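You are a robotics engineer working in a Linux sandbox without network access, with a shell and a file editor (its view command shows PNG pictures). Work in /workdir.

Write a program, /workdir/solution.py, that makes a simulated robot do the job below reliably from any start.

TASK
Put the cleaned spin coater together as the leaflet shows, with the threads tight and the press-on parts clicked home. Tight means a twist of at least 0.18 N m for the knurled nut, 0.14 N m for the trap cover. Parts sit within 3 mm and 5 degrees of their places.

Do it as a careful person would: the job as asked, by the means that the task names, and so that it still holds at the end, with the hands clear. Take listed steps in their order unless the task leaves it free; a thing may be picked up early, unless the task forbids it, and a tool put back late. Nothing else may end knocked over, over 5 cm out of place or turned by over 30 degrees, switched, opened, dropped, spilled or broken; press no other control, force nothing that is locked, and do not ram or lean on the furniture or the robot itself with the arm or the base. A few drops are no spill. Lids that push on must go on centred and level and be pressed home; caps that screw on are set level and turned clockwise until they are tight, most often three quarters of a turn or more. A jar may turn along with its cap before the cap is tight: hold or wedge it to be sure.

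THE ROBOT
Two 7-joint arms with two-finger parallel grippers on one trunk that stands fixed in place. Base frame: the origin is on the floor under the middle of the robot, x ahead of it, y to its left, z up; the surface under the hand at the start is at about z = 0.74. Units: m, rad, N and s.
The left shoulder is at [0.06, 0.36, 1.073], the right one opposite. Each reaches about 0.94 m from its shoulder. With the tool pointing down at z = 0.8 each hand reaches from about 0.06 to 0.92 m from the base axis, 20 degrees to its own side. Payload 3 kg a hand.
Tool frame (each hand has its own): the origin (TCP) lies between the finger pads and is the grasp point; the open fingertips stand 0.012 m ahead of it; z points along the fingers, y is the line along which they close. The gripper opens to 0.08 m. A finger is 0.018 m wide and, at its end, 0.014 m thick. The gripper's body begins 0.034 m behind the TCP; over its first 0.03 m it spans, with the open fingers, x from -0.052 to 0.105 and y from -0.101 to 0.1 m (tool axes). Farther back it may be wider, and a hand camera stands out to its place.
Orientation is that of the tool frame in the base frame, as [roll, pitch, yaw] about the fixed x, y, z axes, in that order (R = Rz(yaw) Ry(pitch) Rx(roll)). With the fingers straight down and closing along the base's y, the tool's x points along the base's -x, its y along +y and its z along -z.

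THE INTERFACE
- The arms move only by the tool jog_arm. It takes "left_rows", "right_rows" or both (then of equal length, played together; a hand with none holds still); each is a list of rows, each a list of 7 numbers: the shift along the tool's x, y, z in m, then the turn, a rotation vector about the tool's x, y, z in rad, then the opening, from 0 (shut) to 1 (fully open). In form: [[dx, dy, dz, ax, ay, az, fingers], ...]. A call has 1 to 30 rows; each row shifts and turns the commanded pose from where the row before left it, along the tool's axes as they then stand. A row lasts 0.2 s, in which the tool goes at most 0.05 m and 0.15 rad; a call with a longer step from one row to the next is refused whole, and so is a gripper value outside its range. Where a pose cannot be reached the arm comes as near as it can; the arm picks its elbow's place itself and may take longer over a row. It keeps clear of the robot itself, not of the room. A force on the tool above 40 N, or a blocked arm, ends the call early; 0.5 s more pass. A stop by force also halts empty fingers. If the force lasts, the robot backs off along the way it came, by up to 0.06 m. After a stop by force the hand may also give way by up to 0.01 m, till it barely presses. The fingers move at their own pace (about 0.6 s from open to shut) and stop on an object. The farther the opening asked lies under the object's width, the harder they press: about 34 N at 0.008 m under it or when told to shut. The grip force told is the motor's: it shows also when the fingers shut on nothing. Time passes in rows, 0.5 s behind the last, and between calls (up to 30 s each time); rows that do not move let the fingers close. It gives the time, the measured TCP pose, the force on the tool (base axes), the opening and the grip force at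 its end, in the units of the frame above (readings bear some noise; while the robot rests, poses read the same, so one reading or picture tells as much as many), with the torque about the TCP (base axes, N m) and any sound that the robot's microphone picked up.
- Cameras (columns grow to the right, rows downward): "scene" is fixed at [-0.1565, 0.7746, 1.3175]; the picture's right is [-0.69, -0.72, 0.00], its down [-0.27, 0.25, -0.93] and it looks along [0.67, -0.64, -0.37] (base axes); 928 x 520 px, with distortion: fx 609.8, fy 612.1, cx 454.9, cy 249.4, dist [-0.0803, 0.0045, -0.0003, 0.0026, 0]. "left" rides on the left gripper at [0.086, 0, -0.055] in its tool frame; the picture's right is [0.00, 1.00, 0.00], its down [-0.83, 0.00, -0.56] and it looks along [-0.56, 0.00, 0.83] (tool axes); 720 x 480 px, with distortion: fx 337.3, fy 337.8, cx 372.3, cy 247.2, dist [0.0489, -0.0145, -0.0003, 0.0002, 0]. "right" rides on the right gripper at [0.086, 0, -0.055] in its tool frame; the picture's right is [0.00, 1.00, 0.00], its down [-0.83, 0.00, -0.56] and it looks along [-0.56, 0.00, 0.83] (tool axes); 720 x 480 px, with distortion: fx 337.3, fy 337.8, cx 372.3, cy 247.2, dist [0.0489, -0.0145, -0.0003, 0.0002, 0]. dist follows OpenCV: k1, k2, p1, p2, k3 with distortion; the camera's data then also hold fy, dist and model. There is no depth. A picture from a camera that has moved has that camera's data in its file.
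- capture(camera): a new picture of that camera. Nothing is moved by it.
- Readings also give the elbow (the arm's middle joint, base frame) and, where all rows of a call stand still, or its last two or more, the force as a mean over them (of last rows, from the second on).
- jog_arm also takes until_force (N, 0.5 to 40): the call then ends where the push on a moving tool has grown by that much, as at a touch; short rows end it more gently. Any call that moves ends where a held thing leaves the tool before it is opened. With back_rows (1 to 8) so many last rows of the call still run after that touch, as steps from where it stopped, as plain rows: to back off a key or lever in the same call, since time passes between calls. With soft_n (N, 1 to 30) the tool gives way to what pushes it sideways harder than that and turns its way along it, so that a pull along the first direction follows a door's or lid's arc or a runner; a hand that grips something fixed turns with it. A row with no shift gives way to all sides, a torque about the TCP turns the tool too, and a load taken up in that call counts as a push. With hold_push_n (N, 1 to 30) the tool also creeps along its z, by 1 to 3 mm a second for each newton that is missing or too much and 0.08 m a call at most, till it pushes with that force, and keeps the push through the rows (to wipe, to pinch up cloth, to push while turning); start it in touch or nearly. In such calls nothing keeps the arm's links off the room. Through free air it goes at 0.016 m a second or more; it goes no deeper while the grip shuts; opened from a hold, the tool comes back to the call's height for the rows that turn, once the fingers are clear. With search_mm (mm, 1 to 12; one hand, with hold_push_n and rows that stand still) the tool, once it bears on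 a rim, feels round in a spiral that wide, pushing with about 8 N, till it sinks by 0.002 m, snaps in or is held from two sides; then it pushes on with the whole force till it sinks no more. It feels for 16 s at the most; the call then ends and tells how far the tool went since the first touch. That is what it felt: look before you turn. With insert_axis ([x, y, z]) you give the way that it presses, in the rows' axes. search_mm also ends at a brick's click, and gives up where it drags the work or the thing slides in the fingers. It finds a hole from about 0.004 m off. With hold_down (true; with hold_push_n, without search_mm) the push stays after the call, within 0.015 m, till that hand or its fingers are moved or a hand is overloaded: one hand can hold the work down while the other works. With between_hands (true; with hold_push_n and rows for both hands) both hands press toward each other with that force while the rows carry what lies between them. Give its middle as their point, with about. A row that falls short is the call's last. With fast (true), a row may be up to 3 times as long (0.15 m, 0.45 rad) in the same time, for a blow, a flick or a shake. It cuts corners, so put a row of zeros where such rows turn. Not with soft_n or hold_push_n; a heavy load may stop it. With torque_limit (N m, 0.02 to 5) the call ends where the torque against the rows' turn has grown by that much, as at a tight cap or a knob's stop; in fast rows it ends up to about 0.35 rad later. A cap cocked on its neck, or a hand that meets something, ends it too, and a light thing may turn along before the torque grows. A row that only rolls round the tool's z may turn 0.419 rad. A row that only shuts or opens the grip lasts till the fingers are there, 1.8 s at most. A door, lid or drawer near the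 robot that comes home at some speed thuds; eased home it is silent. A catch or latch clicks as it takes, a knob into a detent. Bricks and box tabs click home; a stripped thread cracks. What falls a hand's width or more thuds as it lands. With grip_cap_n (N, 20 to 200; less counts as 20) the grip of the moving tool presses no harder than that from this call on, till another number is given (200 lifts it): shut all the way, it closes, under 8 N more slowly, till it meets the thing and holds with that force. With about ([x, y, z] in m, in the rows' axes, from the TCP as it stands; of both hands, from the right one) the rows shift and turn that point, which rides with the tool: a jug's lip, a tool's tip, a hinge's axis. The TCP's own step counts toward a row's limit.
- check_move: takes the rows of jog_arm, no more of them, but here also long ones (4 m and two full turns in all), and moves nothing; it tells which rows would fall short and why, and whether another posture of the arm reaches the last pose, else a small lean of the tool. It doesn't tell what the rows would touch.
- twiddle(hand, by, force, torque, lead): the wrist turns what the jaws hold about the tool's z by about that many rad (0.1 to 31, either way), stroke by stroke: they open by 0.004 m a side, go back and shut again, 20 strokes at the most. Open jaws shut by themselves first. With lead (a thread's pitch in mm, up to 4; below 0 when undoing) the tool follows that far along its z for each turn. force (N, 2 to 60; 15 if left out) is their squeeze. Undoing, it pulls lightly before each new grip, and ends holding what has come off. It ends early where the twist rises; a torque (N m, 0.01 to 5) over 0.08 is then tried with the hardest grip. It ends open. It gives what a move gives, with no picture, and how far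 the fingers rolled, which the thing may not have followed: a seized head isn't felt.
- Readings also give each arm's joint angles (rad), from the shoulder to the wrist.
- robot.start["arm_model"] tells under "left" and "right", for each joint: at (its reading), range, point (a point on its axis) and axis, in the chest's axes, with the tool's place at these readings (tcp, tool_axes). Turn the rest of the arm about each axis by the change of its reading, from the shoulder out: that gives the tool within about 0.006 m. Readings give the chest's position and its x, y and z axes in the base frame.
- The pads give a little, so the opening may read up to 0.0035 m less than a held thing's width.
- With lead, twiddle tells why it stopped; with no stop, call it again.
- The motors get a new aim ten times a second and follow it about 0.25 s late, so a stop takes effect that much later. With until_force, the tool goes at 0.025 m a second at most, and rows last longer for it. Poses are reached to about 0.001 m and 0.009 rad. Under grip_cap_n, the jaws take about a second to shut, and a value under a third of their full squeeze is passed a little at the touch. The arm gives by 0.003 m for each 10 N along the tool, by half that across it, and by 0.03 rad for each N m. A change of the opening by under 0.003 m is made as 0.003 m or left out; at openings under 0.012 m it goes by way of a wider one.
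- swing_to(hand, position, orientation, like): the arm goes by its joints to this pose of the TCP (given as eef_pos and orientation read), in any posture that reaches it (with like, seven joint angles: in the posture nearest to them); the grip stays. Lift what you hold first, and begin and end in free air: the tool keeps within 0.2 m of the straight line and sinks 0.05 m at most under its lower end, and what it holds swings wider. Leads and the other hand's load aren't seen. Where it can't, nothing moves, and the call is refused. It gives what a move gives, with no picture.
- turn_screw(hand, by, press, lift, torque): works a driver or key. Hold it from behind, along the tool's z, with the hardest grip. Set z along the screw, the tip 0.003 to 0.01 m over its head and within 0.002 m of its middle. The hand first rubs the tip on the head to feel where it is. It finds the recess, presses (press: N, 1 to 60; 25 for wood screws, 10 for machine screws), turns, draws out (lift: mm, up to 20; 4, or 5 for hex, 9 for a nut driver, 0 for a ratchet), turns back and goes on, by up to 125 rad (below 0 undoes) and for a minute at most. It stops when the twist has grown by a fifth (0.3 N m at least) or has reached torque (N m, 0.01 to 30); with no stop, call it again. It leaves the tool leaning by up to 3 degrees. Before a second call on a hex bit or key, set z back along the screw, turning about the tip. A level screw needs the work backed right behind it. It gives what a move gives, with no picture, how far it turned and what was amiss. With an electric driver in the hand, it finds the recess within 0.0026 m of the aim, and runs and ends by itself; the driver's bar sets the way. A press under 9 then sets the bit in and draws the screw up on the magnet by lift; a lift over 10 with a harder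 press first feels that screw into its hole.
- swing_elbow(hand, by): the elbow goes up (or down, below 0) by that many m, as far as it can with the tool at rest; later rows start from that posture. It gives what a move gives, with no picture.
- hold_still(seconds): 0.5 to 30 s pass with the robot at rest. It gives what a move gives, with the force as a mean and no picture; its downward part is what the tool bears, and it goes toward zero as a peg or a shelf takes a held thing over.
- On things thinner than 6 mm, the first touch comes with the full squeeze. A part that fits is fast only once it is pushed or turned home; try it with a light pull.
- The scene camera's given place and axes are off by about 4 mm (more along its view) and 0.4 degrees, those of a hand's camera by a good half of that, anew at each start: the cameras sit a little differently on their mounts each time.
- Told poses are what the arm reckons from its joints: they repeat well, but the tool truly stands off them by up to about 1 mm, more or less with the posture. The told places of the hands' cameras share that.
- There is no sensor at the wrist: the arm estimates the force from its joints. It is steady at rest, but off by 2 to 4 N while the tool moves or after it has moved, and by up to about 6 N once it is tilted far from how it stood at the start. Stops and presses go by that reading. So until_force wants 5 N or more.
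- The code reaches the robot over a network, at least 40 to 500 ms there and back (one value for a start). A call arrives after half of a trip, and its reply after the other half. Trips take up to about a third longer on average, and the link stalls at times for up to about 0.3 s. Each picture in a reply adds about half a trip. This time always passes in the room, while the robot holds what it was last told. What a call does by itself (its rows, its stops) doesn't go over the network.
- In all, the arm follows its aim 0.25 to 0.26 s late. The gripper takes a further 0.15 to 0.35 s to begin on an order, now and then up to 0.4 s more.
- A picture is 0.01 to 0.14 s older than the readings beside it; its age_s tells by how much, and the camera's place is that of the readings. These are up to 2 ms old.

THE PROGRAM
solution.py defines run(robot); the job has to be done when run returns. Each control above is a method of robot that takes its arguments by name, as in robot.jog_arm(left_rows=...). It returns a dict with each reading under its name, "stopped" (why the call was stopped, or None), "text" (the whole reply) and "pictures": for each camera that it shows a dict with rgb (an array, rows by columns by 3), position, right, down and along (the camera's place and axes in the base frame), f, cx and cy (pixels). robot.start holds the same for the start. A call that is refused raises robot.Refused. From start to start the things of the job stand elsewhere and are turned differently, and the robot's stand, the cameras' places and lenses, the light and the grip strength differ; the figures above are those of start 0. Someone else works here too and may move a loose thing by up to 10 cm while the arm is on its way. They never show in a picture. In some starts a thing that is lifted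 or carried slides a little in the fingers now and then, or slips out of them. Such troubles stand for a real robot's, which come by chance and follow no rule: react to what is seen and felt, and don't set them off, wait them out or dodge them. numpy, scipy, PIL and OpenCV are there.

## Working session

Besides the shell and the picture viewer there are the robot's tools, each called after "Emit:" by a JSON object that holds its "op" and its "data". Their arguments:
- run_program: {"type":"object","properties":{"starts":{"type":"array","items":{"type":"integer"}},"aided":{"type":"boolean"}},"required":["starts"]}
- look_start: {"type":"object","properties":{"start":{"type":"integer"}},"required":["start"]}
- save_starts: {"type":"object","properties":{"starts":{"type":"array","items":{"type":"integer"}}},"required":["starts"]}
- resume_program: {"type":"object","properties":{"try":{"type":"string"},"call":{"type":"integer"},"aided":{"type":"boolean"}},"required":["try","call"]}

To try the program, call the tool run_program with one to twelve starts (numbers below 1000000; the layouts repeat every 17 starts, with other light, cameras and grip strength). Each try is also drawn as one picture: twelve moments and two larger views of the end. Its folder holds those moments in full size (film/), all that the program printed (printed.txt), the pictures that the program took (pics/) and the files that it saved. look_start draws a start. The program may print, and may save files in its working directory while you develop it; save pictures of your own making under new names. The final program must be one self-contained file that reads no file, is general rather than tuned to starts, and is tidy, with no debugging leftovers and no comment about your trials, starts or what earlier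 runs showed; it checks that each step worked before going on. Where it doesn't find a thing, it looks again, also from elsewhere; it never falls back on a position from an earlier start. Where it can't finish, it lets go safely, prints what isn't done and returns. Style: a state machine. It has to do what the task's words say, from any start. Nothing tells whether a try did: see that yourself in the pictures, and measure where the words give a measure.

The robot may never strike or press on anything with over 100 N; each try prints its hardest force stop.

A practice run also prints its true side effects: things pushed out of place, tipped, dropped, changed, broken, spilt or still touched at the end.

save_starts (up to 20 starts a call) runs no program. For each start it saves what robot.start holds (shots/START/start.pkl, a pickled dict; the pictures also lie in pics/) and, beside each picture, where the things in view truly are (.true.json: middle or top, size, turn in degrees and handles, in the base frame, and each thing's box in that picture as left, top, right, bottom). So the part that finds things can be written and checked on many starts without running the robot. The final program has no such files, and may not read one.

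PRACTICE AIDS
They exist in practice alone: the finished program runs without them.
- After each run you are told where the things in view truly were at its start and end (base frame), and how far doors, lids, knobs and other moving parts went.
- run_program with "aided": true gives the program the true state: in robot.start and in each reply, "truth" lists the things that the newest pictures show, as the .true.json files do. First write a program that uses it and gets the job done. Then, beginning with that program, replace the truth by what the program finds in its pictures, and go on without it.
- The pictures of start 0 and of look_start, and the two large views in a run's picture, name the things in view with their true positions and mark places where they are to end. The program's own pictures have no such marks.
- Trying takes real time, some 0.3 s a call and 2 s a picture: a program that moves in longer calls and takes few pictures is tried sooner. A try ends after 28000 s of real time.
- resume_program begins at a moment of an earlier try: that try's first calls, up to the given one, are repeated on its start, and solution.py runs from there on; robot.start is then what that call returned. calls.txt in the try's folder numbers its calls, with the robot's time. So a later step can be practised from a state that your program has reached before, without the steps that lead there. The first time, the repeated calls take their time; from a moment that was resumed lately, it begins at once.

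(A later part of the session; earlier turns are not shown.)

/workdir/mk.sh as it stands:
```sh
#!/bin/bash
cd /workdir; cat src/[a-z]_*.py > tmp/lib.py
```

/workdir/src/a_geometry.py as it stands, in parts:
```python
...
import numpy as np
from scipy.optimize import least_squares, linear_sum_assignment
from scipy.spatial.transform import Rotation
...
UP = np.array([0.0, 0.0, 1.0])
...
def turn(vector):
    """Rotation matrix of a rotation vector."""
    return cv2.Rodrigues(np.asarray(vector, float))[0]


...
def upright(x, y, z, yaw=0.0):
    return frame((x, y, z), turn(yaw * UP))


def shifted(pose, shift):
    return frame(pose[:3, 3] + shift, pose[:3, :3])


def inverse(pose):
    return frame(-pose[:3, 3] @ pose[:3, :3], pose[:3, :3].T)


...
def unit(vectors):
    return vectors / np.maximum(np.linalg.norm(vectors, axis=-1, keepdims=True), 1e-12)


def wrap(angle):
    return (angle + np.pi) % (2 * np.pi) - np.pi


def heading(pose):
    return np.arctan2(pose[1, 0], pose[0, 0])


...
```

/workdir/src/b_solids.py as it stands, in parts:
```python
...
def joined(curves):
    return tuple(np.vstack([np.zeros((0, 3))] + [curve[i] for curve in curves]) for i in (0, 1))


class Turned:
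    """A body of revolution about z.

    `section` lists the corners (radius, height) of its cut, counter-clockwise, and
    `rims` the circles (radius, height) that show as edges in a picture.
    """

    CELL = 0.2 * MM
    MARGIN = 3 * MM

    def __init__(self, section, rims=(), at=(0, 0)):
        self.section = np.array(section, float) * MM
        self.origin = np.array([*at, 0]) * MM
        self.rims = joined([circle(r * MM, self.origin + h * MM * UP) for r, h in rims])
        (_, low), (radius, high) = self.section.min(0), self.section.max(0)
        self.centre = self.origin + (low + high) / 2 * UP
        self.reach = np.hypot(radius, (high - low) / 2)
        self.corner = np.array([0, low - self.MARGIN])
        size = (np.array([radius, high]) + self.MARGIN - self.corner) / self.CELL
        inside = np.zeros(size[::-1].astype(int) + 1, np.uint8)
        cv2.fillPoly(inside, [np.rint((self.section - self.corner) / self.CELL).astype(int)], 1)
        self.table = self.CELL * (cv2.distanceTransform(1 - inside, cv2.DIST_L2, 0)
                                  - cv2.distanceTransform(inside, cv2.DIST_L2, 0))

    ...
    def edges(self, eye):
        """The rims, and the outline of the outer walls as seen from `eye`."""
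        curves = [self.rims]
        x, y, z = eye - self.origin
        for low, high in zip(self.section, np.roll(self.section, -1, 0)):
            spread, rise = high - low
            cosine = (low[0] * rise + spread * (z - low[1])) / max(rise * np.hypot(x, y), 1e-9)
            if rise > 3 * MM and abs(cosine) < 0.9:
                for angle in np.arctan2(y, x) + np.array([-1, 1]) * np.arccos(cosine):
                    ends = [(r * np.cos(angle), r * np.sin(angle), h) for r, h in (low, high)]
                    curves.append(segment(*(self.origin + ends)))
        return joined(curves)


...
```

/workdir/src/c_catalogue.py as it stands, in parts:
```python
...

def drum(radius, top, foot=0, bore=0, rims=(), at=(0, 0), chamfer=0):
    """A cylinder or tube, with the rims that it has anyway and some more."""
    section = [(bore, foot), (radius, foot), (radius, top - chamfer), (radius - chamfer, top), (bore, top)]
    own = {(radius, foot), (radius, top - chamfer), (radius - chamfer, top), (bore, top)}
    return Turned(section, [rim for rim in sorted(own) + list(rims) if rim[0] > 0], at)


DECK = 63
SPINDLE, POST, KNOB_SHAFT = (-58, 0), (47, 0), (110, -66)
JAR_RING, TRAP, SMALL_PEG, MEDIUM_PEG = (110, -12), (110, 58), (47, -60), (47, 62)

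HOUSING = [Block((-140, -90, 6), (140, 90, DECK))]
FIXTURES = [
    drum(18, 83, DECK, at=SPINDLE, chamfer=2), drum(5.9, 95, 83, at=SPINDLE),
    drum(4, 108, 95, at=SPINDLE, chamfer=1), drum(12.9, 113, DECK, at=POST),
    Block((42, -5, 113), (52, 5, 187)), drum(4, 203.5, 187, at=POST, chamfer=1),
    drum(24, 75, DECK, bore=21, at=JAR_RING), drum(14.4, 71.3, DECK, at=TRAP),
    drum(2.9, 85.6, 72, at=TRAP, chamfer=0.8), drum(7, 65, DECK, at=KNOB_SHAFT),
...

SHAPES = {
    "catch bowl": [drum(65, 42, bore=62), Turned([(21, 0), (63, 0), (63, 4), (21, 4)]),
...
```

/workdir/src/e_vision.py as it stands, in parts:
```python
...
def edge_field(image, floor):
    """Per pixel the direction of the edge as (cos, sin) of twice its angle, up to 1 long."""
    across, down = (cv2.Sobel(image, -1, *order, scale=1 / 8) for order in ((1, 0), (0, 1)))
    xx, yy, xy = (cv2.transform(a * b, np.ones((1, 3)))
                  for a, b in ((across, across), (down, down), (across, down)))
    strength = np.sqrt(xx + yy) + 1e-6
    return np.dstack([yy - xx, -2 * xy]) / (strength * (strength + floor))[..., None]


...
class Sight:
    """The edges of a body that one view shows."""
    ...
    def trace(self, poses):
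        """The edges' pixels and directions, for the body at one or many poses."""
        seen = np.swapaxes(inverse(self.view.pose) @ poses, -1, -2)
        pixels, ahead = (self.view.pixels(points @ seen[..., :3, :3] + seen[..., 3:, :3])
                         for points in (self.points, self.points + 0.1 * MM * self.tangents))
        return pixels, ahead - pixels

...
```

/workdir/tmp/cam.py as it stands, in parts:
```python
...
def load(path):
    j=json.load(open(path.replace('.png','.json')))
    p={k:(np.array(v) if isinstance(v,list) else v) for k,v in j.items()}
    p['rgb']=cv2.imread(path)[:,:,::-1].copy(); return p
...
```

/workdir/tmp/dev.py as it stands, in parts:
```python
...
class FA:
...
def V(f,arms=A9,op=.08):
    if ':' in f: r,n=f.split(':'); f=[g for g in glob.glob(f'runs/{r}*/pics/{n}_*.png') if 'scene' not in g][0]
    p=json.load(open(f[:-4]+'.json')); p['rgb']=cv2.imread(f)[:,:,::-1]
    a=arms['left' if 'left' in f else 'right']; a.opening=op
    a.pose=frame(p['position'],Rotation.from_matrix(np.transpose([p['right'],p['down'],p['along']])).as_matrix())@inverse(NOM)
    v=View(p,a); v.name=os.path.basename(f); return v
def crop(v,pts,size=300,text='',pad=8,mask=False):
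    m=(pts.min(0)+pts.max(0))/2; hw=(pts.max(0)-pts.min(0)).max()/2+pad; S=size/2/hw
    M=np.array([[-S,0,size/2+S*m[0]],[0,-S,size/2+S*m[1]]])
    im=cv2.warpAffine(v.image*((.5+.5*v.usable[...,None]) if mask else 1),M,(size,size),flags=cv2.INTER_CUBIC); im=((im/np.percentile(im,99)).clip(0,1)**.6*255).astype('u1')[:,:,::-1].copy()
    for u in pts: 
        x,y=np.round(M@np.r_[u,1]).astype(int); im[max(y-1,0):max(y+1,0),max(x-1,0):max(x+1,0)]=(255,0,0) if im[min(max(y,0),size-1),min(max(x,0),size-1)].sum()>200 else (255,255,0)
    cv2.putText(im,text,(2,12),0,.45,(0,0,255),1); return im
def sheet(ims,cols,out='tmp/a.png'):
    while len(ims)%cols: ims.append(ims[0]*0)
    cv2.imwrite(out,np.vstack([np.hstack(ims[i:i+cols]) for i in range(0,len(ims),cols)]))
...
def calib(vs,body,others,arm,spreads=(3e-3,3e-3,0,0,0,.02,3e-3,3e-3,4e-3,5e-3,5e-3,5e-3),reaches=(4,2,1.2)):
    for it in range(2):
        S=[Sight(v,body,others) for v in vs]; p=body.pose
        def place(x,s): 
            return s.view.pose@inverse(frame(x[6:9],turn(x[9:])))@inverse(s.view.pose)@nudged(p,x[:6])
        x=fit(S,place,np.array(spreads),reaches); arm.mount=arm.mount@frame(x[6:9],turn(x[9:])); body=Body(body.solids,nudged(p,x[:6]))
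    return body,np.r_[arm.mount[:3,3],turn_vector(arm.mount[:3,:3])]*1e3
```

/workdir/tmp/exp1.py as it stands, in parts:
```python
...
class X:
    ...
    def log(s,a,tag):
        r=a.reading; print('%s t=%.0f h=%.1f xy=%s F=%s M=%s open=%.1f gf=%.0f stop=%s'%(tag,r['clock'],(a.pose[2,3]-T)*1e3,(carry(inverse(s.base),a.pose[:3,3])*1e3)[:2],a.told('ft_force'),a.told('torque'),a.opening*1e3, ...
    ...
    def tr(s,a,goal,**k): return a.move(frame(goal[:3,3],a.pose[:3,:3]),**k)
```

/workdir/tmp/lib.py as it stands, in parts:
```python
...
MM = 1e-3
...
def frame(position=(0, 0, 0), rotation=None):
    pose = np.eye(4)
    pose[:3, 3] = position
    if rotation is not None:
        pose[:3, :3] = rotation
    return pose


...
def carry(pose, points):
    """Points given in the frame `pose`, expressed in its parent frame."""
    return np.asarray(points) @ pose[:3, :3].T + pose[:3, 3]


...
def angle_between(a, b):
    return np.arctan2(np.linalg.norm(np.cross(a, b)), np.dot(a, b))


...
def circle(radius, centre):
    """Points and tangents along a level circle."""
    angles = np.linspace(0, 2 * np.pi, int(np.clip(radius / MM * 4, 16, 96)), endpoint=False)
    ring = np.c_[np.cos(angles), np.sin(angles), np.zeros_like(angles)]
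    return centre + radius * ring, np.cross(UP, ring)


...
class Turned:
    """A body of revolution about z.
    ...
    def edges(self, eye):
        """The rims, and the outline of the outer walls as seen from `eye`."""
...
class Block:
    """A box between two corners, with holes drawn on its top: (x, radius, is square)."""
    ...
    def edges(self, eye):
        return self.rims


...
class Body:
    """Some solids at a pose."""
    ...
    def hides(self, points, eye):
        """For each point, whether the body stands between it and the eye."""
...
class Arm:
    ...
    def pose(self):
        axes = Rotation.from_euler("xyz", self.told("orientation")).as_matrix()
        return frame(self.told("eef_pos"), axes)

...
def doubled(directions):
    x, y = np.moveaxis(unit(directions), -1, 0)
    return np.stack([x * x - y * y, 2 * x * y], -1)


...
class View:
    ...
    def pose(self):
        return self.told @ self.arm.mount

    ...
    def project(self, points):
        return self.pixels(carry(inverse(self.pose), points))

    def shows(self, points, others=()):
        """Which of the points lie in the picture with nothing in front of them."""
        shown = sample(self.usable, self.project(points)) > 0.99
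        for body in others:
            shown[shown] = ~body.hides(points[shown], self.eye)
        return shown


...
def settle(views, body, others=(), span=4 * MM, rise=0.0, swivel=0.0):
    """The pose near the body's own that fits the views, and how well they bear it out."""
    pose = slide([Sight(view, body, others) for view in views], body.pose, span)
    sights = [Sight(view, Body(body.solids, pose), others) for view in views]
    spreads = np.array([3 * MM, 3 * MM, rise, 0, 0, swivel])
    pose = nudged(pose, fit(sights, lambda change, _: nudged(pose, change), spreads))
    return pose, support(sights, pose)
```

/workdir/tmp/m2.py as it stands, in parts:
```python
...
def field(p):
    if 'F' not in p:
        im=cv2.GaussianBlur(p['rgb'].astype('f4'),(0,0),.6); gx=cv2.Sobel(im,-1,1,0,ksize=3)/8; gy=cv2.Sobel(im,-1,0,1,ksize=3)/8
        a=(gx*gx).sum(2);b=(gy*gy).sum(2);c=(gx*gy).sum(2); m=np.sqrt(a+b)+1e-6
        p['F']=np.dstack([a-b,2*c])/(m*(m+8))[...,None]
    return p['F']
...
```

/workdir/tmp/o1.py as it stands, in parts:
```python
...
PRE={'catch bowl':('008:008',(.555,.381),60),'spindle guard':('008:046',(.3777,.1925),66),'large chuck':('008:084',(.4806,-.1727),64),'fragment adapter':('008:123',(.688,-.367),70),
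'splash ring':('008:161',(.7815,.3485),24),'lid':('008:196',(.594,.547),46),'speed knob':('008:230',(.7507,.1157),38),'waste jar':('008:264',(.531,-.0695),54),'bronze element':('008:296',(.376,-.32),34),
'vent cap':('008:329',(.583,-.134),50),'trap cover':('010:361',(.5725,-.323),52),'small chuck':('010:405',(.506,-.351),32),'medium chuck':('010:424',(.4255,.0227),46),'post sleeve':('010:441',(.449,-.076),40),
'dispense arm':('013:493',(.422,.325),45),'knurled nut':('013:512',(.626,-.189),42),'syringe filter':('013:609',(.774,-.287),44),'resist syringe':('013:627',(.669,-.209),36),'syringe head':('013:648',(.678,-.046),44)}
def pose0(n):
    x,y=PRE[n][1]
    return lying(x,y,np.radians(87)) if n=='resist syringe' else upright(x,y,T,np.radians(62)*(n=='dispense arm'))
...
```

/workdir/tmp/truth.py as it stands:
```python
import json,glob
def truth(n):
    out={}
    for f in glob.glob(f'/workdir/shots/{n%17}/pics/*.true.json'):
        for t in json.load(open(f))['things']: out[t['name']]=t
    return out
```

```bash
cd /workdir && python3 - <<'EOF'
s=open('src/c_catalogue.py').read()
old=s[s.index('SHAPES = {'):]
new='''def chuck(radius, grooves):
    rims = [(middle + side, 22.2) for middle in grooves for side in (-0.5, 0.5)]
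    if radius < 10:
        return [Turned([(0, 0), (radius, 0), (radius, 22), (0, 22)], [(radius, 0), *rims])]
    return [drum(radius, 22, 15, rims=rims), drum(9.4, 15)]


SHAPES = {
    "catch bowl": [drum(65, 42, bore=62.2, rims=[(62, 4)]), Turned([(21, 0), (63, 0), (63, 4), (21, 4)]),
                   drum(21.8, 18, 4, bore=18.5)],
    "spindle guard": [drum(26, 12, bore=6.5, chamfer=2)],
    "large chuck": chuck(25, (7.5, 14.9, 21.2)),
    "fragment adapter": [drum(28.8, 10, bore=2.5, rims=[(4.3, 10.7), (5.9, 10.7)])],
    "splash ring": [Turned([(58, 0), (61.5, 0), (61.5, 7), (67, 7), (67, 10), (62, 10), (45.5, 26),
                            (45.5, 39), (42, 39), (42, 23), (58, 7)],
                           [(67, 7), (67, 10), (45.5, 26), (45.5, 39), (42, 38.5)])],
    "lid": [drum(46.9, 9.5, 6, bore=8), Turned([(38, 0), (41.5, 0), (41.5, 6), (38, 6)]),
            drum(15, 26.5, 10, bore=8)],
    "speed knob": [drum(11.7, 17.6)],
    "waste jar": [Turned([(0, 0), (19, 0), (20, 1), (20, 34), (14, 40), (14, 50), (0, 50)],
                         [(19.3, 0), (20, 15.3), (20, 29), (20, 34), (14, 50)])],
    "bronze element": [drum(9, 24, bore=3.4)],
    "vent cap": [drum(18, 12), drum(3, 18, 12)],
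    "trap cover": [drum(18.5, 42)],
    "small chuck": chuck(7.5, (2.2, 4.5, 6.4)),
    "medium chuck": chuck(16, (4.8, 9.55, 13.55)),
    "post sleeve": [drum(12.5, 58, bore=7.8)],
    "dispense arm": [Block((-66.5, -14, 0), (66.5, 14, 16), [(52.5, 5.3, True), (-52.5, 4.3, False)])],
    "knurled nut": [drum(13.3, 16, 7.5, bore=4), drum(9, 7.5, bore=4)],
    "syringe filter": [drum(3.7, 27), drum(15.1, 34, 27), drum(7.1, 44, 35, bore=3.4)],
    "resist syringe": [Turned([(0, 0), (3, 0), (3, 8), (11, 12), (11, 73), (0, 73)],
                              [(11, h) for h in (12, 22, 32, 42, 52, 73)])],
    "syringe head": [drum(14.5, 14.7), drum(3, 22.2, 15.5)],
}
'''
s=s.replace(old,new).replace('drum(24, 75, DECK, bore=21, at=JAR_RING), drum(14.4','drum(24, 75, DECK, bore=21, rims=[(21, DECK)], at=JAR_RING),\n    drum(14.4').replace('Block((-140, -90, 6), (140, 90, DECK))','Block((-139, -89, 6), (139, 89, DECK - 0.5))')
open('src/c_catalogue.py','w').write(s)
EOF
./mk.sh; sed -i 's/^A9=.*/A9={"left":FA(np.array([-.16,-.3,-3.35,.8,1.2,-4.6])\/1000),"right":FA(np.array([-0.76,2.07,-2.22,-3.33,2.04,-0.17])\/1000)}/' tmp/dev.py
cat > tmp/o6.py <<'EOF'
from dev import *
ims=[]
for f,op in (('005:006',80),('008:296',34),('008:046',66)):
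    v=V(f,op=op*MM); h=op/2
    pts=np.array([(x,s*(h+y),z) for s in (1,) for x in (-9,9) for y in (0,10,14) for z in (-6,12)])*MM
    px=v.project(carry(v.tool,pts)); c=px.mean(0); 
    S=5; M=np.array([[S,0,280-S*c[0]],[0,S,350-S*c[1]]]); im=cv2.warpAffine(v.image,M,(560,560),flags=cv2.INTER_CUBIC); im=((im/np.percentile(im,99)).clip(0,1)**.6*255).astype('u1')[:,:,::-1].copy()
    for u in px: cv2.circle(im,tuple(np.round(M@np.r_[u,1]).astype(int)),2,(255,0,0),-1)
    ims.append(im)
sheet(ims,3)
EOF
python3 tmp/o6.py
```

```text
(no output)
```

View /workdir/tmp/a.png

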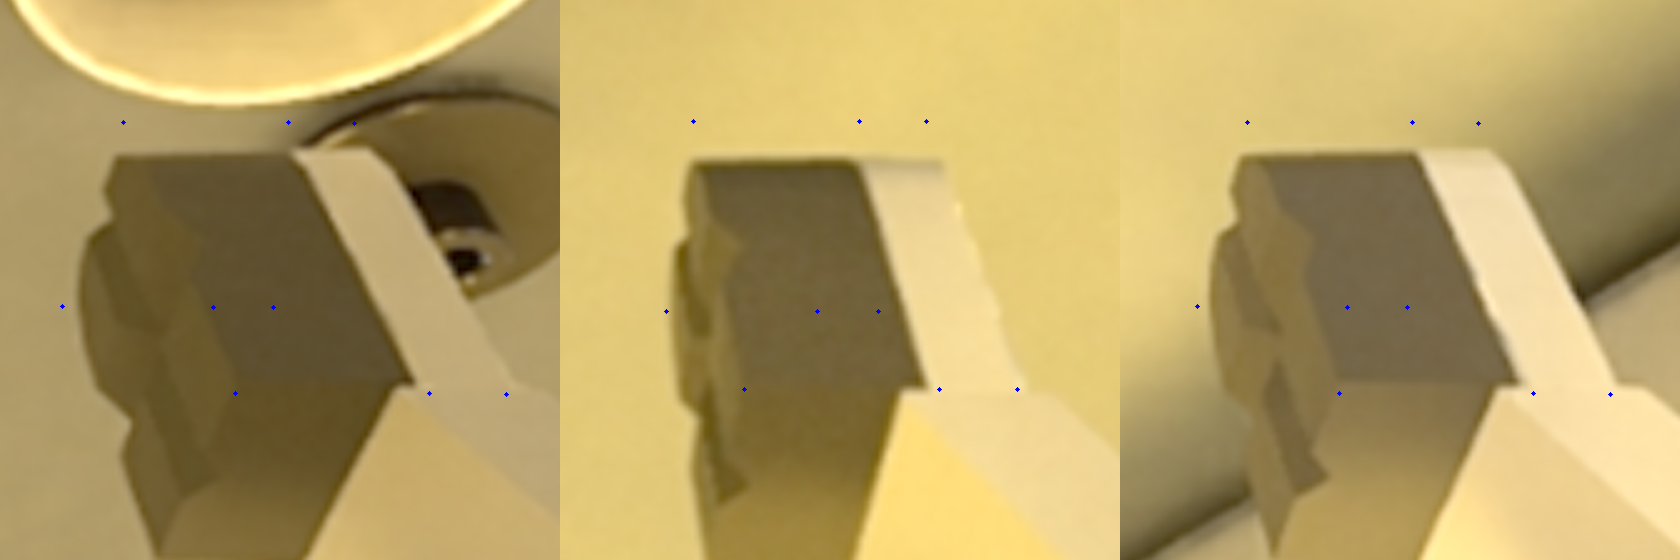

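```bash
cd /workdir && cat tmp/mont.py && ls runs/007_start20/pics | grep png | tr '\n' ' ' && python3 - <<'EOF'
import cv2,glob,numpy as np
fs=[f for f in sorted(glob.glob('/workdir/runs/007_start20/pics/*.png')) if not f.split('/')[-1].startswith('000')]
ims=[cv2.resize(cv2.imread(f),(300,200),interpolation=cv2.INTER_AREA)[::-1,::-1] for f in fs]
cv2.imwrite('/workdir/tmp/a.png',np.vstack([np.hstack(ims[i:i+6]) for i in range(0,18,6)]))
EOF
```

```text
import cv2,numpy as np,sys,glob,os
def mont(fs,out,cols=3,scale=1.0,flip=True,wb=True):
    ims=[]
    for f in fs:
        i=cv2.imread(f)
        if flip and 'scene' not in f: i=i[::-1,::-1].copy()
        if wb:
            w=np.percentile(i.reshape(-1,3),97,axis=0); w=np.maximum(w,w.max()*.45); i=np.clip(i/w*235,0,255).astype('u1')
        i=cv2.resize(i,(int(720*scale),int(480*scale)),interpolation=cv2.INTER_AREA if scale<1 else cv2.INTER_CUBIC)
        cv2.putText(i,os.path.basename(f)[:-4],(3,15),0,.5,(255,0,0),2); ims.append(i)
    while len(ims)%cols: ims.append(ims[0]*0)
    cv2.imwrite(out,np.vstack([np.hstack(ims[i:i+cols]) for i in range(0,len(ims),cols)]))
if __name__=='__main__':
    run=sys.argv[1]; a,b=int(sys.argv[2]),int(sys.argv[3]); cols=int(sys.argv[4]) if len(sys.argv)>4 else 3; sc=float(sys.argv[5]) if len(sys.argv)>5 else 1
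    fs=sorted(glob.glob(f'runs/{run}*/pics/*.png'),key=lambda f:(int(os.path.basename(f).split('_')[0]),f))[3:]
    print(len(fs)); mont(fs[a:b],'tmp/a.png',cols,sc)
000_left.png 000_right.png 000_scene.png 007_right.png 010_right.png 012_right.png 014_right.png 017_right.png 020_right.png 022_right.png 025_right.png 027_right.png 031_left.png 033_left.png 035_left.png 038_left.png 040_left.png 043_left.png 045_left.png 048_left.png 050_left.png 
```

View /workdir/tmp/a.png

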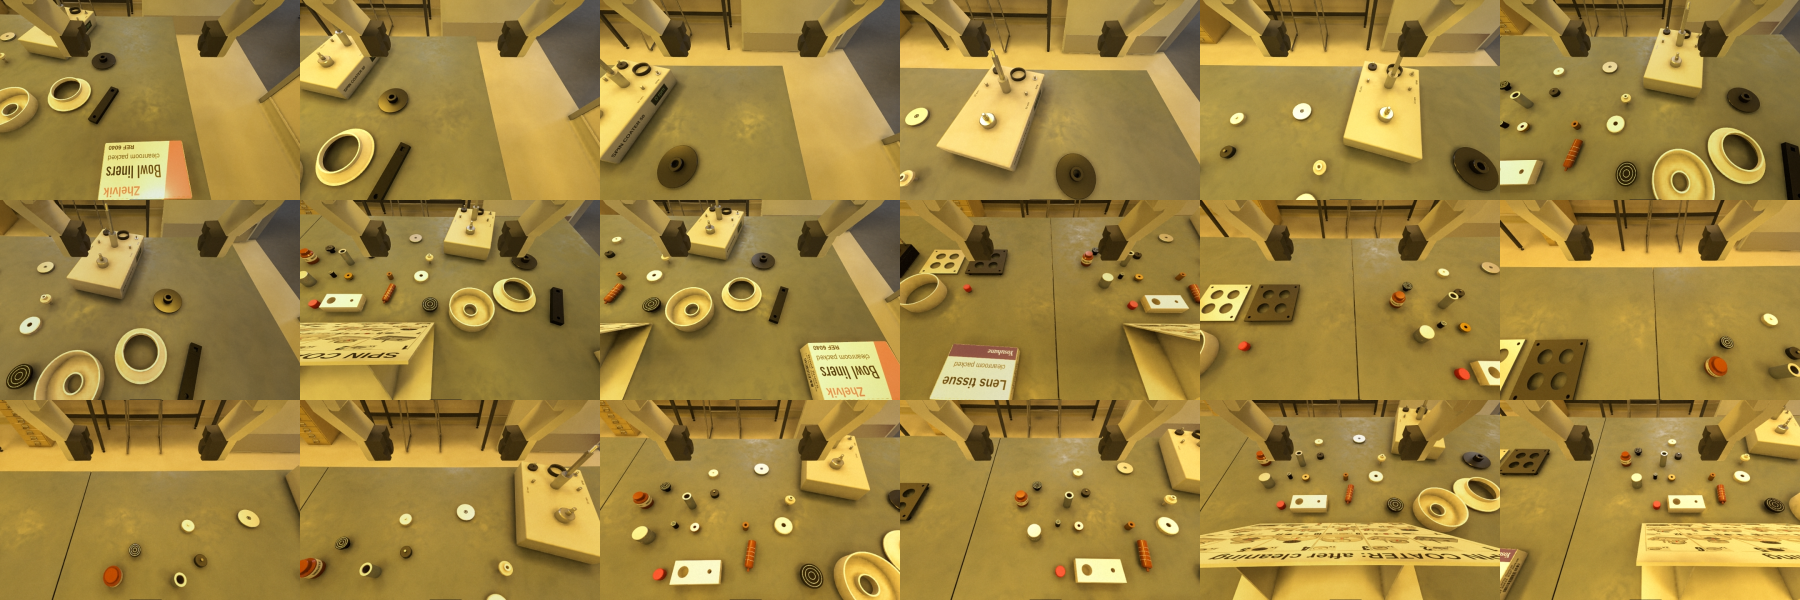

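```bash
cd /workdir && cat > src/f_finder.py <<'EOF'


# --------------------------------------------------------------------------------------
# Finding things on the table
# --------------------------------------------------------------------------------------

def level_edges(view):
    """Per pixel: the edge's direction were it level (angle doubled), and a weight."""
    pixels = np.dstack(np.meshgrid(*map(np.arange, view.size))).astype(np.float32)
    angle = np.arctan2(view.field[..., 1], view.field[..., 0]) / 2
    normal = np.dstack([-np.sin(angle), np.cos(angle)])
    line = np.dstack([normal, -(normal * pixels).sum(2)])
    across = line @ (view.pose[:2, :3] @ view.lens.T).T
    rays = unit(np.dstack([pixels, np.ones_like(angle)]) @ (view.pose[:3, :3] @ np.linalg.inv(view.lens)).T)
    weight = view.usable * np.clip((-rays[..., 2] - 0.35) / 0.4, 0, 1)
    strength = np.linalg.norm(view.field, axis=2) * weight
    return np.dstack([-doubled(across) * strength[..., None], weight]).astype(np.float32)


class Sweep:
    """The edges of many views laid over one another on level planes.

    An edge shows sharply on the plane at its own height and washes out on all others.
    """

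    CELL, LEVEL = 1.25 * MM, 2 * MM

    def __init__(self, views, low, high):
        self.layers = [(view, level_edges(view)) for view in views]
        self.low = np.array(low)
        self.size = tuple(64 * int(n / 64 + 1) for n in (np.array(high) - low) / self.CELL)
        self.spectra = {}

    def spectrum(self, level, shrink):
        if (level, shrink) not in self.spectra:
            plane = np.array([[self.CELL, 0, self.low[0]], [0, self.CELL, self.low[1]],
                              [0, 0, TABLE + level * self.LEVEL], [0, 0, 1]])
            total = sum(cv2.warpPerspective(layer, view.lens @ inverse(view.pose)[:3] @ plane, self.size,
                                            flags=cv2.INTER_LINEAR | cv2.WARP_INVERSE_MAP)
                        for view, layer in self.layers)
            mean = cv2.resize(total[..., :2] / (total[..., 2:] + 0.5), None, None, 1 / shrink, 1 / shrink,
                              cv2.INTER_AREA)
            self.spectra[level, shrink] = fft.fft2(mean[..., 0] + 1j * mean[..., 1])
        return self.spectra[level, shrink]

    def scores(self, points, tangents, shrink):
        """For every place of their origin, how well these level edges are borne out."""
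        cells = np.rint(points[:, :2] / (self.CELL * shrink)).astype(int)
        levels = np.rint((points[:, 2] - TABLE) / self.LEVEL).astype(int)
        directions = doubled(tangents[:, :2]) @ (1, 1j)
        total = 0
        for level in np.unique(levels):
            spectrum, here = self.spectrum(level, shrink), levels == level
            kernel = np.zeros_like(spectrum)
            np.add.at(kernel, (cells[here, 1], cells[here, 0]), directions[here])
            total = total + spectrum * fft.fft2(kernel).conj()
        return fft.ifft2(total).real / len(points)

    def spot(self, solids, rest, sweep_angle=0.0, count=6):
        """The likeliest poses of solids that rest at `rest`, turned within `sweep_angle`."""
        body, eye = Body(solids, shifted(rest, TABLE * UP)), 100 * UP
        points, tangents = body.edges(eye)
        points, tangents = carry(body.pose, points), tangents @ rest[:3, :3].T
        keep = (np.abs(tangents[:, 2]) < 0.3) & ~body.hides(points, eye)
        points, tangents = points[keep], tangents[keep]
        radius = np.linalg.norm(points[:, :2], axis=1).max()
        shrink = 1 if not sweep_angle else 2 if radius < 0.12 else 4
        cell = self.CELL * shrink
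        best, best_yaw = -1.0, 0.0
        for yaw in np.arange(0, sweep_angle + 1e-6, 1.2 * cell / radius):
            score = self.scores(points @ turn(yaw * UP).T, tangents @ turn(yaw * UP).T, shrink)
            best, best_yaw = np.maximum(score, best), np.where(score > best, yaw, best_yaw)
        poses = []
        for _ in range(count):
            row, column = np.unravel_index(best.argmax(), best.shape)
            x, y = self.low + cell * np.array([column, row]) + (cell - self.CELL) / 2
            poses.append(upright(x, y, TABLE, best_yaw[row, column]) @ rest)
            cv2.circle(best, (int(column), int(row)), int(max(radius / 3, 12 * MM) / cell), -1, -1)
        return poses
EOF
sed -i 's/^from scipy.optimize import least_squares, linear_sum_assignment/from scipy import fft/' src/a_geometry.py
python3 - <<'EOF'
s=open('/workdir/src/c_catalogue.py').read()
s=s.replace('DECK = 63\n','TABLE = 0.74\nDECK = 63\n')
open('/workdir/src/c_catalogue.py','w').write(s)
EOF
./mk.sh; cat >> tmp/dev.py <<'EOF'
def survey(run,arms=None):
    arms=arms or {'left':FA(),'right':FA()}
    fs=[f for f in sorted(glob.glob(f'runs/{run}/pics/*.png')) if not os.path.basename(f).startswith('000')]
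    return [V(f,arms) for f in fs[:18]],arms
def near(vs,p,k=5):
    ok=[v for v in vs if v.shows(p[None])[0]]
    return sorted(ok,key=lambda v:np.linalg.norm(v.eye-p))[:k]
S7=(17,18,20,21,23,25,27,29,30,32)
EOF
cat > tmp/f1.py <<'EOF'
from dev import *
import sys
LEAF=[Block((0,-210,0),(1,210,300),lean=np.radians(30))]
for n in S7:
    vs,arms=survey(f'007_start{n}'); t=time.time(); sw=Sweep(vs,(.1,-.9),(1.15,.95)); t0=time.time()-t
    tb=truth(n)['coater base']; out=[]
    for p in sw.spot(FIXTURES[6:8]+HOUSING,np.eye(4),2*np.pi,3):
        q,s=settle(near(vs,p[:3,3]+.06*UP,6),Body(FIXTURES+HOUSING,p),span=6*MM,swivel=.03); out.append((round(s,2),((q[:2,3]-tb['centre'][:2])*1e3).round(),round(np.degrees(wrap(heading(q)-np.radians(tb['yaw']))),1)))
    print(n,'%.1f %.1f'%(t0,time.time()-t),*out); t=time.time(); out=[]
    for p in sw.spot(LEAF,np.eye(4),2*np.pi,8):
        for fl in (0,np.pi):
            q,s=settle(vs,Body(LEAF,p@upright(0,0,0,fl)),span=12*MM,swivel=.03); out.append((round(float(s),2),(q[:2,3]*1e3).round(),round(np.degrees(heading(q)))))
    print('   %.1f'%(time.time()-t),*sorted(out,key=lambda o:-o[0])[:4])
EOF
python3 tmp/f1.py 2>&1 | sed 's/np.float64//g; s/array//g'
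```

```text
17 0.9 3.3 ((0.47), ([-2., -0.]), (-0.4)) ((0.17), ([ 65., -28.]), (-38.4)) ((0.17), ([ -68., -205.]), (151.8))
   2.7 (0.54, ([ 866., -187.]), -1) (0.44, ([ 459., -648.]), -90) (0.43, ([ 619., -648.]), -90) (0.43, ([ 711., -647.]), -90)
18 0.9 3.2 ((0.54), ([-2.,  0.]), (0.1)) ((0.15), ([183.,  38.]), (-117.4)) ((0.16), ([  36., -127.]), (74.4))
   2.6 (0.64, ([827.,  53.]), 0) (0.35, ([ 596., -397.]), -90) (0.35, ([ 730., -396.]), -90) (0.35, ([ 813., -396.]), -90)
20 0.7 3.1 ((0.61), ([0., 2.]), (0.3)) ((0.16), ([  50., -134.]), (81.8)) ((0.2), ([215., -44.]), (-162.5))
   2.3 (0.68, ([428., 140.]), -180) (0.49, ([ 803., -727.]), -90) (0.44, ([ 703., -727.]), -90) (0.42, ([430.,  64.]), -179)
21 0.7 3.2 ((0.42), ([3., 0.]), (0.3)) ((0.15), ([ 100., -111.]), (-85.6)) ((0.18), ([-118.,  -84.]), (84.0))
   2.5 (0.59, ([ 828., -139.]), 0) (0.31, ([ 550., -549.]), -90) (0.3, ([ 678., -551.]), -91) (0.3, ([ 828., -138.]), -180)
23 0.8 3.2 ((0.57), ([-2.,  0.]), (-0.0)) ((0.18), ([124., -67.]), (80.6)) ((0.18), ([194., -17.]), (126.5))
   2.4 (0.69, ([923., -40.]), 0) (0.43, ([297.,  68.]), 180) (0.37, ([925., -44.]), -180) (0.36, ([ 840., -449.]), -90)
25 0.7 2.9 ((0.54), ([ 1., -2.]), (0.2)) ((0.17), ([-35., -72.]), (-39.7)) ((0.18), ([-202.,   69.]), (153.6))
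   2.5 (0.69, ([ 884., -260.]), 1) (0.47, ([ 885., -337.]), 0) (0.44, ([ 755., -657.]), -90) (0.41, ([ 547., -656.]), -90)
27 0.8 3.3 ((0.58), ([-0., -1.]), (0.0)) ((0.16), ([  57., -197.]), (-136.0)) ((0.15), ([  97., -134.]), (-96.5))
   2.5 (0.65, ([ 832., -164.]), -1) (0.44, ([819., 727.]), 90) (0.37, ([ 646., -544.]), -90) (0.35, ([ 833., -156.]), 180)
29 0.8 2.9 ((0.48), ([3., 2.]), (-0.7)) ((0.18), ([ -67., -126.]), (81.8)) ((0.14), ([-51., -42.]), (36.1))
   2.5 (0.61, ([823., -89.]), 0) (0.34, ([ 602., -498.]), -91) (0.34, ([ 787., -498.]), -90) (0.33, ([ 423., -497.]), -90)
30 0.8 2.7 ((0.49), ([-2., -2.]), (-0.1)) ((0.17), ([-30., -73.]), (-40.7)) ((0.17), ([-11.,  48.]), (26.3))
   2.5 (0.67, ([ 819., -314.]), -4) (0.46, ([ 814., -392.]), -3) (0.43, ([1037.,  128.]), 0) (0.42, ([ 637., -699.]), -90)
32 0.7 3.2 ((0.4), ([ 1., -4.]), (0.6)) ((0.16), ([112., 108.]), (-90.5)) ((0.12), ([203.,  55.]), (-144.6))
   2.4 (0.51, ([ 829., -211.]), 2) (0.41, ([578., 677.]), 90) (0.4, ([725., 678.]), 90) (0.35, ([ 551., -603.]), -90)
```

```bash
cd /workdir && cat > tmp/f2.py <<'EOF'
from dev import *
import sys
REST=frame((0,0,.011),turn((0,-np.pi/2,0)))@frame((0,0,-.037))
def colour(vs,body):
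    out=[]
    for v in vs:
        px=v.project(carry(body.pose,body.edges(v.eye)[0])); c=(px.max(0)+px.min(0))/2
        m=np.zeros(v.usable.shape,'u1'); cv2.fillConvexPoly(m,cv2.convexHull(np.rint(c+.8*(px-c)).astype('i4')),1); m=(m>0)&(v.usable>0)
        if m.sum()<10: continue
        ring=np.zeros(v.usable.shape,'u1'); cv2.circle(ring,tuple(np.rint(c).astype(int)),int(np.abs(px-c).max()*1.5+25),1,-1)
        ref=np.median(v.image[(ring>0)&~m&(v.usable>0)],0); l=np.log((np.median(v.image[m],0)+2)/(ref+2)); out.append([l[1],l[0]-l[1],l[2]-l[1]])
    return np.median(out,0) if out else np.zeros(3)
res={}
for n in S7:
    vs,arms=survey(f'007_start{n}'); sw=Sweep(vs,(.1,-.9),(1.15,.95)); tr=truth(n)
    p=sw.spot(FIXTURES[6:8]+HOUSING,np.eye(4),2*np.pi,1)[0]; B=Body(FIXTURES+HOUSING,settle(near(vs,p[:3,3]+.06*UP,6),Body(FIXTURES+HOUSING,p),span=6*MM,swivel=.03)[0])
    ps=[]
    for h,a in arms.items():
        b,x=calib([v for v in vs if v.arm is a],B,[],a,spreads=(1e-3,1e-3,0,0,0,.01,3e-3,3e-3,4e-3,5e-3,5e-3,5e-3)); ps.append(b.pose)
    sw=Sweep(vs,(.2,-.85),(1.05,.85)); t=time.time(); R={}
    for name,sh in SHAPES.items():
        sy=name=='resist syringe'; ar=name=='dispense arm'; R[name]=[]
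        for p in sw.spot(sh,REST if sy else np.eye(4),2*np.pi*(sy or ar),6):
            c=carry(p,sh[0].centre); w=near(vs,c,5)
            if not w: continue
            q,s=settle(w,Body(sh,p),[B],span=2*MM,swivel=.03*(sy or ar)); c=carry(q,sh[0].centre)
            who=[k for k,v in tr.items() if np.linalg.norm(c[:2]-v['centre'][:2])<.008]
            R[name].append((s,c,who[0] if who else '-',colour(w,Body(sh,q))))
    res[n]=R; print(n,'%.1f'%(time.time()-t),flush=True)
pickle.dump(res,open('tmp/f2.pkl','wb'))
EOF
python3 tmp/f2.py && cat > tmp/f3.py <<'EOF'
from dev import *
res=pickle.load(open('tmp/f2.pkl','rb'))
for name in SHAPES:
    tn={'lid':'coater lid'}.get(name,name); row=[]; cols=[]
    for n,R in res.items():
        c=sorted(R[name],key=lambda o:-o[0]); known=tn in truth(n)
        good=[o for o in c if o[2]==tn] if known else [o for o in c if o[2]=='-'][:1]
        bad=[o for o in c if not good or np.linalg.norm(o[1]-good[0][1])>.02]
        row.append('%02d/%02d%s'%(good[0][0]*100 if good else 0,bad[0][0]*100 if bad else 0,'' if known else '?')+('<'+bad[0][2][-6:] if bad and (not good or bad[0][0]>good[0][0]-.08) else ''))
        if good: cols.append(good[0][3])
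    print('%-16s'%name,*row,'|',np.median(cols,0),np.std(cols,0))
EOF
python3 tmp/f3.py
```

```text
17 14.1
18 14.5
20 14.1
21 14.0
23 14.0
25 13.9
27 13.2
29 13.3
30 13.7
32 13.5
catch bowl       74/28 76/38 79/37 78/30 80/32 79/31 76/32 76/30 79/32 74/31 | [ 0.34  0.05 -0.1 ] [0.03 0.01 0.01]
spindle guard    85/53 82/51 80/58 80/52 83/55 82/54 83/55 80/53 82/53 83/52 | [ 0.75 -0.17  0.3 ] [0.06 0.05 0.14]
large chuck      62/49 63/52 72/47 62/49 69/50 62/49 69/52 71/47 67/48 64/46 | [-0.62  0.05 -0.34] [0.18 0.04 0.1 ]
fragment adapter 80/60 77/53 75/52 77/47 78/59 78/49 78/52 73/46 77/57 79/58 | [ 0.63 -0.07  0.06] [0.07 0.06 0.15]
splash ring      76/37 83/40 84/39 81/39 83/43 85/42 80/43 81/35 83/41 82/33 | [ 0.1   0.02 -0.06] [0.15 0.01 0.04]
lid              55/38 57/36 64/42 59/42 65/39 62/39 56/43 52/36 62/42 54/36 | [-0.84  0.1  -0.38] [0.09 0.01 0.06]
speed knob       76/66? 73/64? 67/63?<ed nut 73/64? 73/66?<ed nut 76/71?<- 73/67?<ed nut 73/64? 74/67?<ed nut 75/68?<- | [-0.43  0.94 -0.83] [0.08 0.1  0.56]
waste jar        61/43 58/45 64/52 59/45 63/48 65/46 58/51< chuck 59/49 58/49 62/49 | [-0.47  0.5  -1.06] [0.08 0.09 0.28]
bronze element   62/42 65/53 65/51 63/54 69/52 71/52 63/54 64/51 68/50 65/49 | [-0.71  0.35 -0.89] [0.08 0.02 0.08]
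vent cap         69/52? 68/51? 61/55?<h bowl 69/53? 68/53? 71/51? 63/57?< chuck 65/53? 65/52? 74/50? | [ 0.72 -0.11  0.15] [0.07 0.05 0.13]
trap cover       65/49? 64/45? 64/50? 66/43? 67/48? 68/52 63/44? 60/44? 65/46? 66/50 | [ 0.61 -0.09  0.14] [0.15 0.05 0.08]
small chuck      00/47<lement 52/53< chuck 45/48<lement 51/56< chuck 47/48< chuck 49/55< chuck 47/50< chuck 47/54< chuck 52/52< chuck 53/54< chuck | [-0.8   0.   -0.21] [0.47 0.06 0.17]
medium chuck     00/62< chuck 60/67< chuck 57/72< chuck 64/70< chuck 52/74< chuck 65/67< chuck 56/77< chuck 60/71< chuck 54/71< chuck 60/69< chuck | [-0.26 -0.02 -0.17] [0.12 0.02 0.14]
post sleeve      74/25 68/24 67/25 75/23 68/25 76/30 72/30 74/31 67/24 74/28 | [-0.41 -0.02  0.08] [0.03 0.01 0.04]
dispense arm     61/45 64/40 71/43 65/70<- 69/46 68/40 65/60<- 64/41 65/38 65/44 | [-1.4   0.13 -0.54] [0.13 0.02 0.1 ]
knurled nut      68/51 66/52 61/54< chuck 68/55 68/53 72/54? 68/59 67/58 69/50 69/53? | [ 0.38  0.16 -0.66] [0.18 0.16 0.85]
syringe filter   63/36 68/41 72/42 39/40< chuck 69/41 74/40 67/46 69/43 71/40 70/41 | [ 0.48  0.02 -0.04] [0.05 0.03 0.1 ]
resist syringe   36/37<- 00/31<- 36/34<- 41/31 32/26<- 42/30 36/30<- 00/29<- 39/31<- 39/31<- | [-0.46  0.6  -1.17] [0.05 0.04 0.22]
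syringe head     68/59? 67/52? 66/50? 66/53? 66/56? 73/55? 63/51? 68/49? 69/51? 64/52? | [-0.55  0.08 -0.33] [0.04 0.01 0.03]
```

```bash
cd /workdir && python3 - <<'EOF'
s=open('src/b_solids.py').read()
s=s.replace('''    `section` lists the corners (radius, height) of its cut, counter-clockwise, and
    `rims` the circles (radius, height) that show as edges in a picture.
''','''    `section` lists the corners (radius, height) of its cut, counter-clockwise, `rims`
    the circles (radius, height) that show as edges, and `marks` those seen only from near.
''')
s=s.replace('''    MARGIN = 3 * MM

    def __init__(self, section, rims=(), at=(0, 0)):''','''    MARGIN = 3 * MM
    NEAR = 0.22

    def __init__(self, section, rims=(), marks=(), at=(0, 0)):''')
s=s.replace('''        self.rims = joined([circle(r * MM, self.origin + h * MM * UP) for r, h in rims])
''','''        self.rims, self.marks = (joined([circle(r * MM, self.origin + h * MM * UP) for r, h in circles])
                                 for circles in (rims, marks))
''')
s=s.replace('''        curves = [self.rims]
        x, y, z''','''        curves = [self.rims] + [self.marks] * bool(np.linalg.norm(eye - self.centre) < self.NEAR)
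        x, y, z''')
open('src/b_solids.py','w').write(s)
s=open('src/c_catalogue.py').read()
s=s.replace('def drum(radius, top, foot=0, bore=0, rims=(), at=(0, 0), chamfer=0):','def drum(radius, top, foot=0, bore=0, chamfer=0, rims=(), **more):').replace('if rim[0] > 0], at)','if rim[0] > 0], **more)')
s=s.replace('''    rims = [(middle + side, 22.2) for middle in grooves for side in (-0.5, 0.5)]
    if radius < 10:
        return [Turned([(0, 0), (radius, 0), (radius, 22), (0, 22)], [(radius, 0), *rims])]
    return [drum(radius, 22, 15, rims=rims), drum(9.4, 15)]''','''    marks = [(middle + side, 22.2) for middle in grooves for side in (-0.5, 0.5)]
    return [drum(radius, 22, 15, marks=marks), drum(9.4, 15)]''')
s=s.replace('chuck(7.5, (2.2, 4.5, 6.4))','[drum(7.5, 22, marks=[(r, 22.2) for r in (1.7, 2.7, 4, 5, 5.9)])]')
s=s.replace('rims=[(4.3, 10.7), (5.9, 10.7)]','marks=[(4.3, 10.7), (5.9, 10.7)]')
s=s.replace('[(11, h) for h in (12, 22, 32, 42, 52, 73)])]','[(11, h) for h in (12, 21.6, 22.4, 31.6, 32.4, 41.6, 42.4, 51.6, 52.4, 73)])]')
open('src/c_catalogue.py','w').write(s)
s=open('src/e_vision.py').read()
s=s.replace('''    xx, yy, xy = (cv2.transform(a * b, np.ones((1, 3)))
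''','''    xx, yy, xy = (cv2.GaussianBlur(cv2.transform(a * b, np.ones((1, 3))), (0, 0), 0.6)
''')
open('src/e_vision.py','w').write(s)
EOF
./mk.sh; python3 tmp/f2.py >/dev/null && python3 tmp/f3.py; cat > tmp/o7.py <<'EOF'
from dev import *
from o1 import PRE,pose0
ims=[]; n='resist syringe'
for f,op in (('013:627',36),('013:630',20.5),('013:624',40),('013:609',44)):
    try: v=V(f,op=op*MM)
    except Exception as e: continue
    b=Body(SHAPES[n],pose0(n)); 
    if len(Sight(v,b).points)<30: continue
    p,s=settle([v],b,swivel=.02); ims.append(crop(v,Sight(v,Body(b.solids,p)).trace(p)[0],500,f+' %.2f'%s,pad=30))
sheet(ims,3)
EOF
python3 tmp/o7.py
```

```text
catch bowl       77/31 78/43 80/41 79/32 81/35 80/33 77/34 77/33 80/36 76/34 | [ 0.34  0.05 -0.1 ] [0.03 0.01 0.01]
spindle guard    85/63 82/57 81/64 81/58 83/65 83/61 83/60 80/61 82/58 83/58 | [ 0.75 -0.17  0.3 ] [0.06 0.05 0.14]
large chuck      76/58 74/61 78/62 74/53 79/67 79/65 74/56 76/58 73/62 73/56 | [-0.59  0.04 -0.31] [0.19 0.04 0.1 ]
fragment adapter 82/61 80/57 79/57 78/52 79/62 81/58 79/56 76/53 77/57 80/59 | [ 0.63 -0.07  0.06] [0.07 0.06 0.15]
splash ring      80/40 84/41 85/42 83/41 84/45 86/44 81/44 82/37 84/43 83/36 | [ 0.1   0.02 -0.06] [0.15 0.01 0.04]
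lid              58/41 58/39 67/45 60/45 67/42 65/42 59/47 56/39 65/44 56/39 | [-0.84  0.1  -0.38] [0.09 0.01 0.06]
speed knob       75/66? 71/64?<ed nut 68/66?<ed nut 71/65?<ed nut 71/66?<ed nut 74/72?<- 71/68?<ed nut 71/66?<ed nut 72/68?<ed nut 73/68?<- | [-0.43  0.94 -0.84] [0.08 0.1  0.56]
waste jar        63/47 62/50 67/58 61/51 64/52 66/52 60/55< chuck 62/55< chuck 60/55< chuck 65/54 | [-0.47  0.5  -1.07] [0.08 0.09 0.28]
bronze element   59/44 61/55< chuck 62/53 59/61< chuck 65/52 67/58 60/55< chuck 61/57< chuck 65/54 60/52 | [-0.71  0.35 -0.88] [0.07 0.02 0.08]
vent cap         69/57? 68/55? 61/61?< chuck 68/57? 68/57? 71/57? 63/60?< chuck 64/60?< chuck 65/56? 73/55? | [ 0.72 -0.11  0.15] [0.07 0.05 0.13]
trap cover       67/52? 65/48? 67/54? 66/45? 68/49? 69/54 64/47? 63/48? 65/47? 67/52 | [ 0.61 -0.09  0.13] [0.16 0.05 0.09]
small chuck      56/48<lement 67/53 63/59<- 66/55 62/52 66/52 62/52 64/54 64/52 69/50 | [-0.57  0.02 -0.19] [0.35 0.05 0.15]
medium chuck     00/68<h bowl 69/69<h bowl 70/80< chuck 73/71<h bowl 66/74< chuck 75/68< chuck 67/78< chuck 69/80< chuck 65/75< chuck 70/71< chuck | [-0.26 -0.02 -0.15] [0.12 0.02 0.13]
post sleeve      73/26 69/34 69/26 74/24 68/33 74/33 70/23 72/24 65/25 73/29 | [-0.41 -0.02  0.08] [0.03 0.01 0.04]
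dispense arm     60/45 62/42 70/48 64/44 68/47 68/45 65/43 62/44 65/39 64/46 | [-1.4   0.13 -0.54] [0.13 0.02 0.1 ]
knurled nut      67/56 66/57 65/64< chuck 69/62< chuck 69/59 73/62? 69/64< chuck 69/65< chuck 71/54 70/60? | [ 0.39  0.16 -0.66] [0.18 0.16 0.85]
syringe filter   62/39 65/45 70/47 40/45< chuck 67/45 71/45 64/52 67/50 68/45 66/46 | [ 0.48  0.02 -0.04] [0.05 0.03 0.1 ]
resist syringe   32/32<- 00/25<- 32/38<- 36/24 00/26<- 00/29<- 32/23 00/24<- 00/25<- 36/25 | [-0.46  0.59 -1.21] [0.03 0.04 0.22]
syringe head     66/58? 65/55? 67/56? 65/57? 66/58?< chuck 72/59? 61/53? 67/55? 68/56? 64/55? | [-0.55  0.08 -0.33] [0.04 0.01 0.04]
```

View /workdir/tmp/a.png

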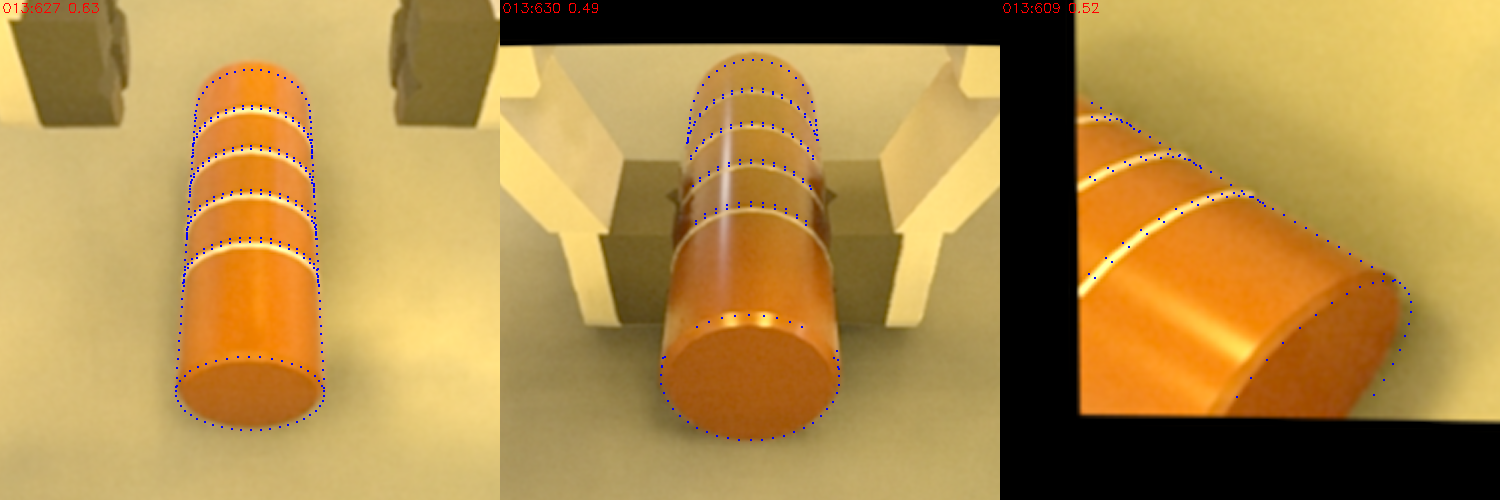

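```bash
cd /workdir && cat > tmp/o8.py <<'EOF'
from dev import *
from o1 import PRE,pose0
n='resist syringe'; b=Body(SHAPES[n],pose0(n)); c=carry(b.pose,(0,0,.037)); L=[]
for r in ('006','008','010','013'):
  for f in sorted(glob.glob(f'runs/{r}_start9/pics/*.png')):
    if 'scene' in f or (r=='013' and int(os.path.basename(f)[:3])>626): continue
    p=json.load(open(f[:-4]+'.json')); d=c-p['position']
    if np.linalg.norm(d)<.3 and angle_between(d,p['along'])<.62 and d@p['down']<.1*np.linalg.norm(d): L.append((round(np.linalg.norm(d),3),round(unit(d)@b.pose[:3,2],2),f))
L=list({l[:2]:l for l in L}.values()); L.sort(); print(*L,sep='\n')
ims=[]
for d,k,f in L[:8]:
    v=V(f); ims.append(crop(v,Sight(v,b).trace(b.pose)[0],400,'%s %.2f'%(v.name,k),pad=15))
sheet(ims,4)
EOF
python3 tmp/o8.py
```

```text
(np.float64(0.136), np.float64(-0.62), 'runs/006_start9/pics/316_right.png')
```

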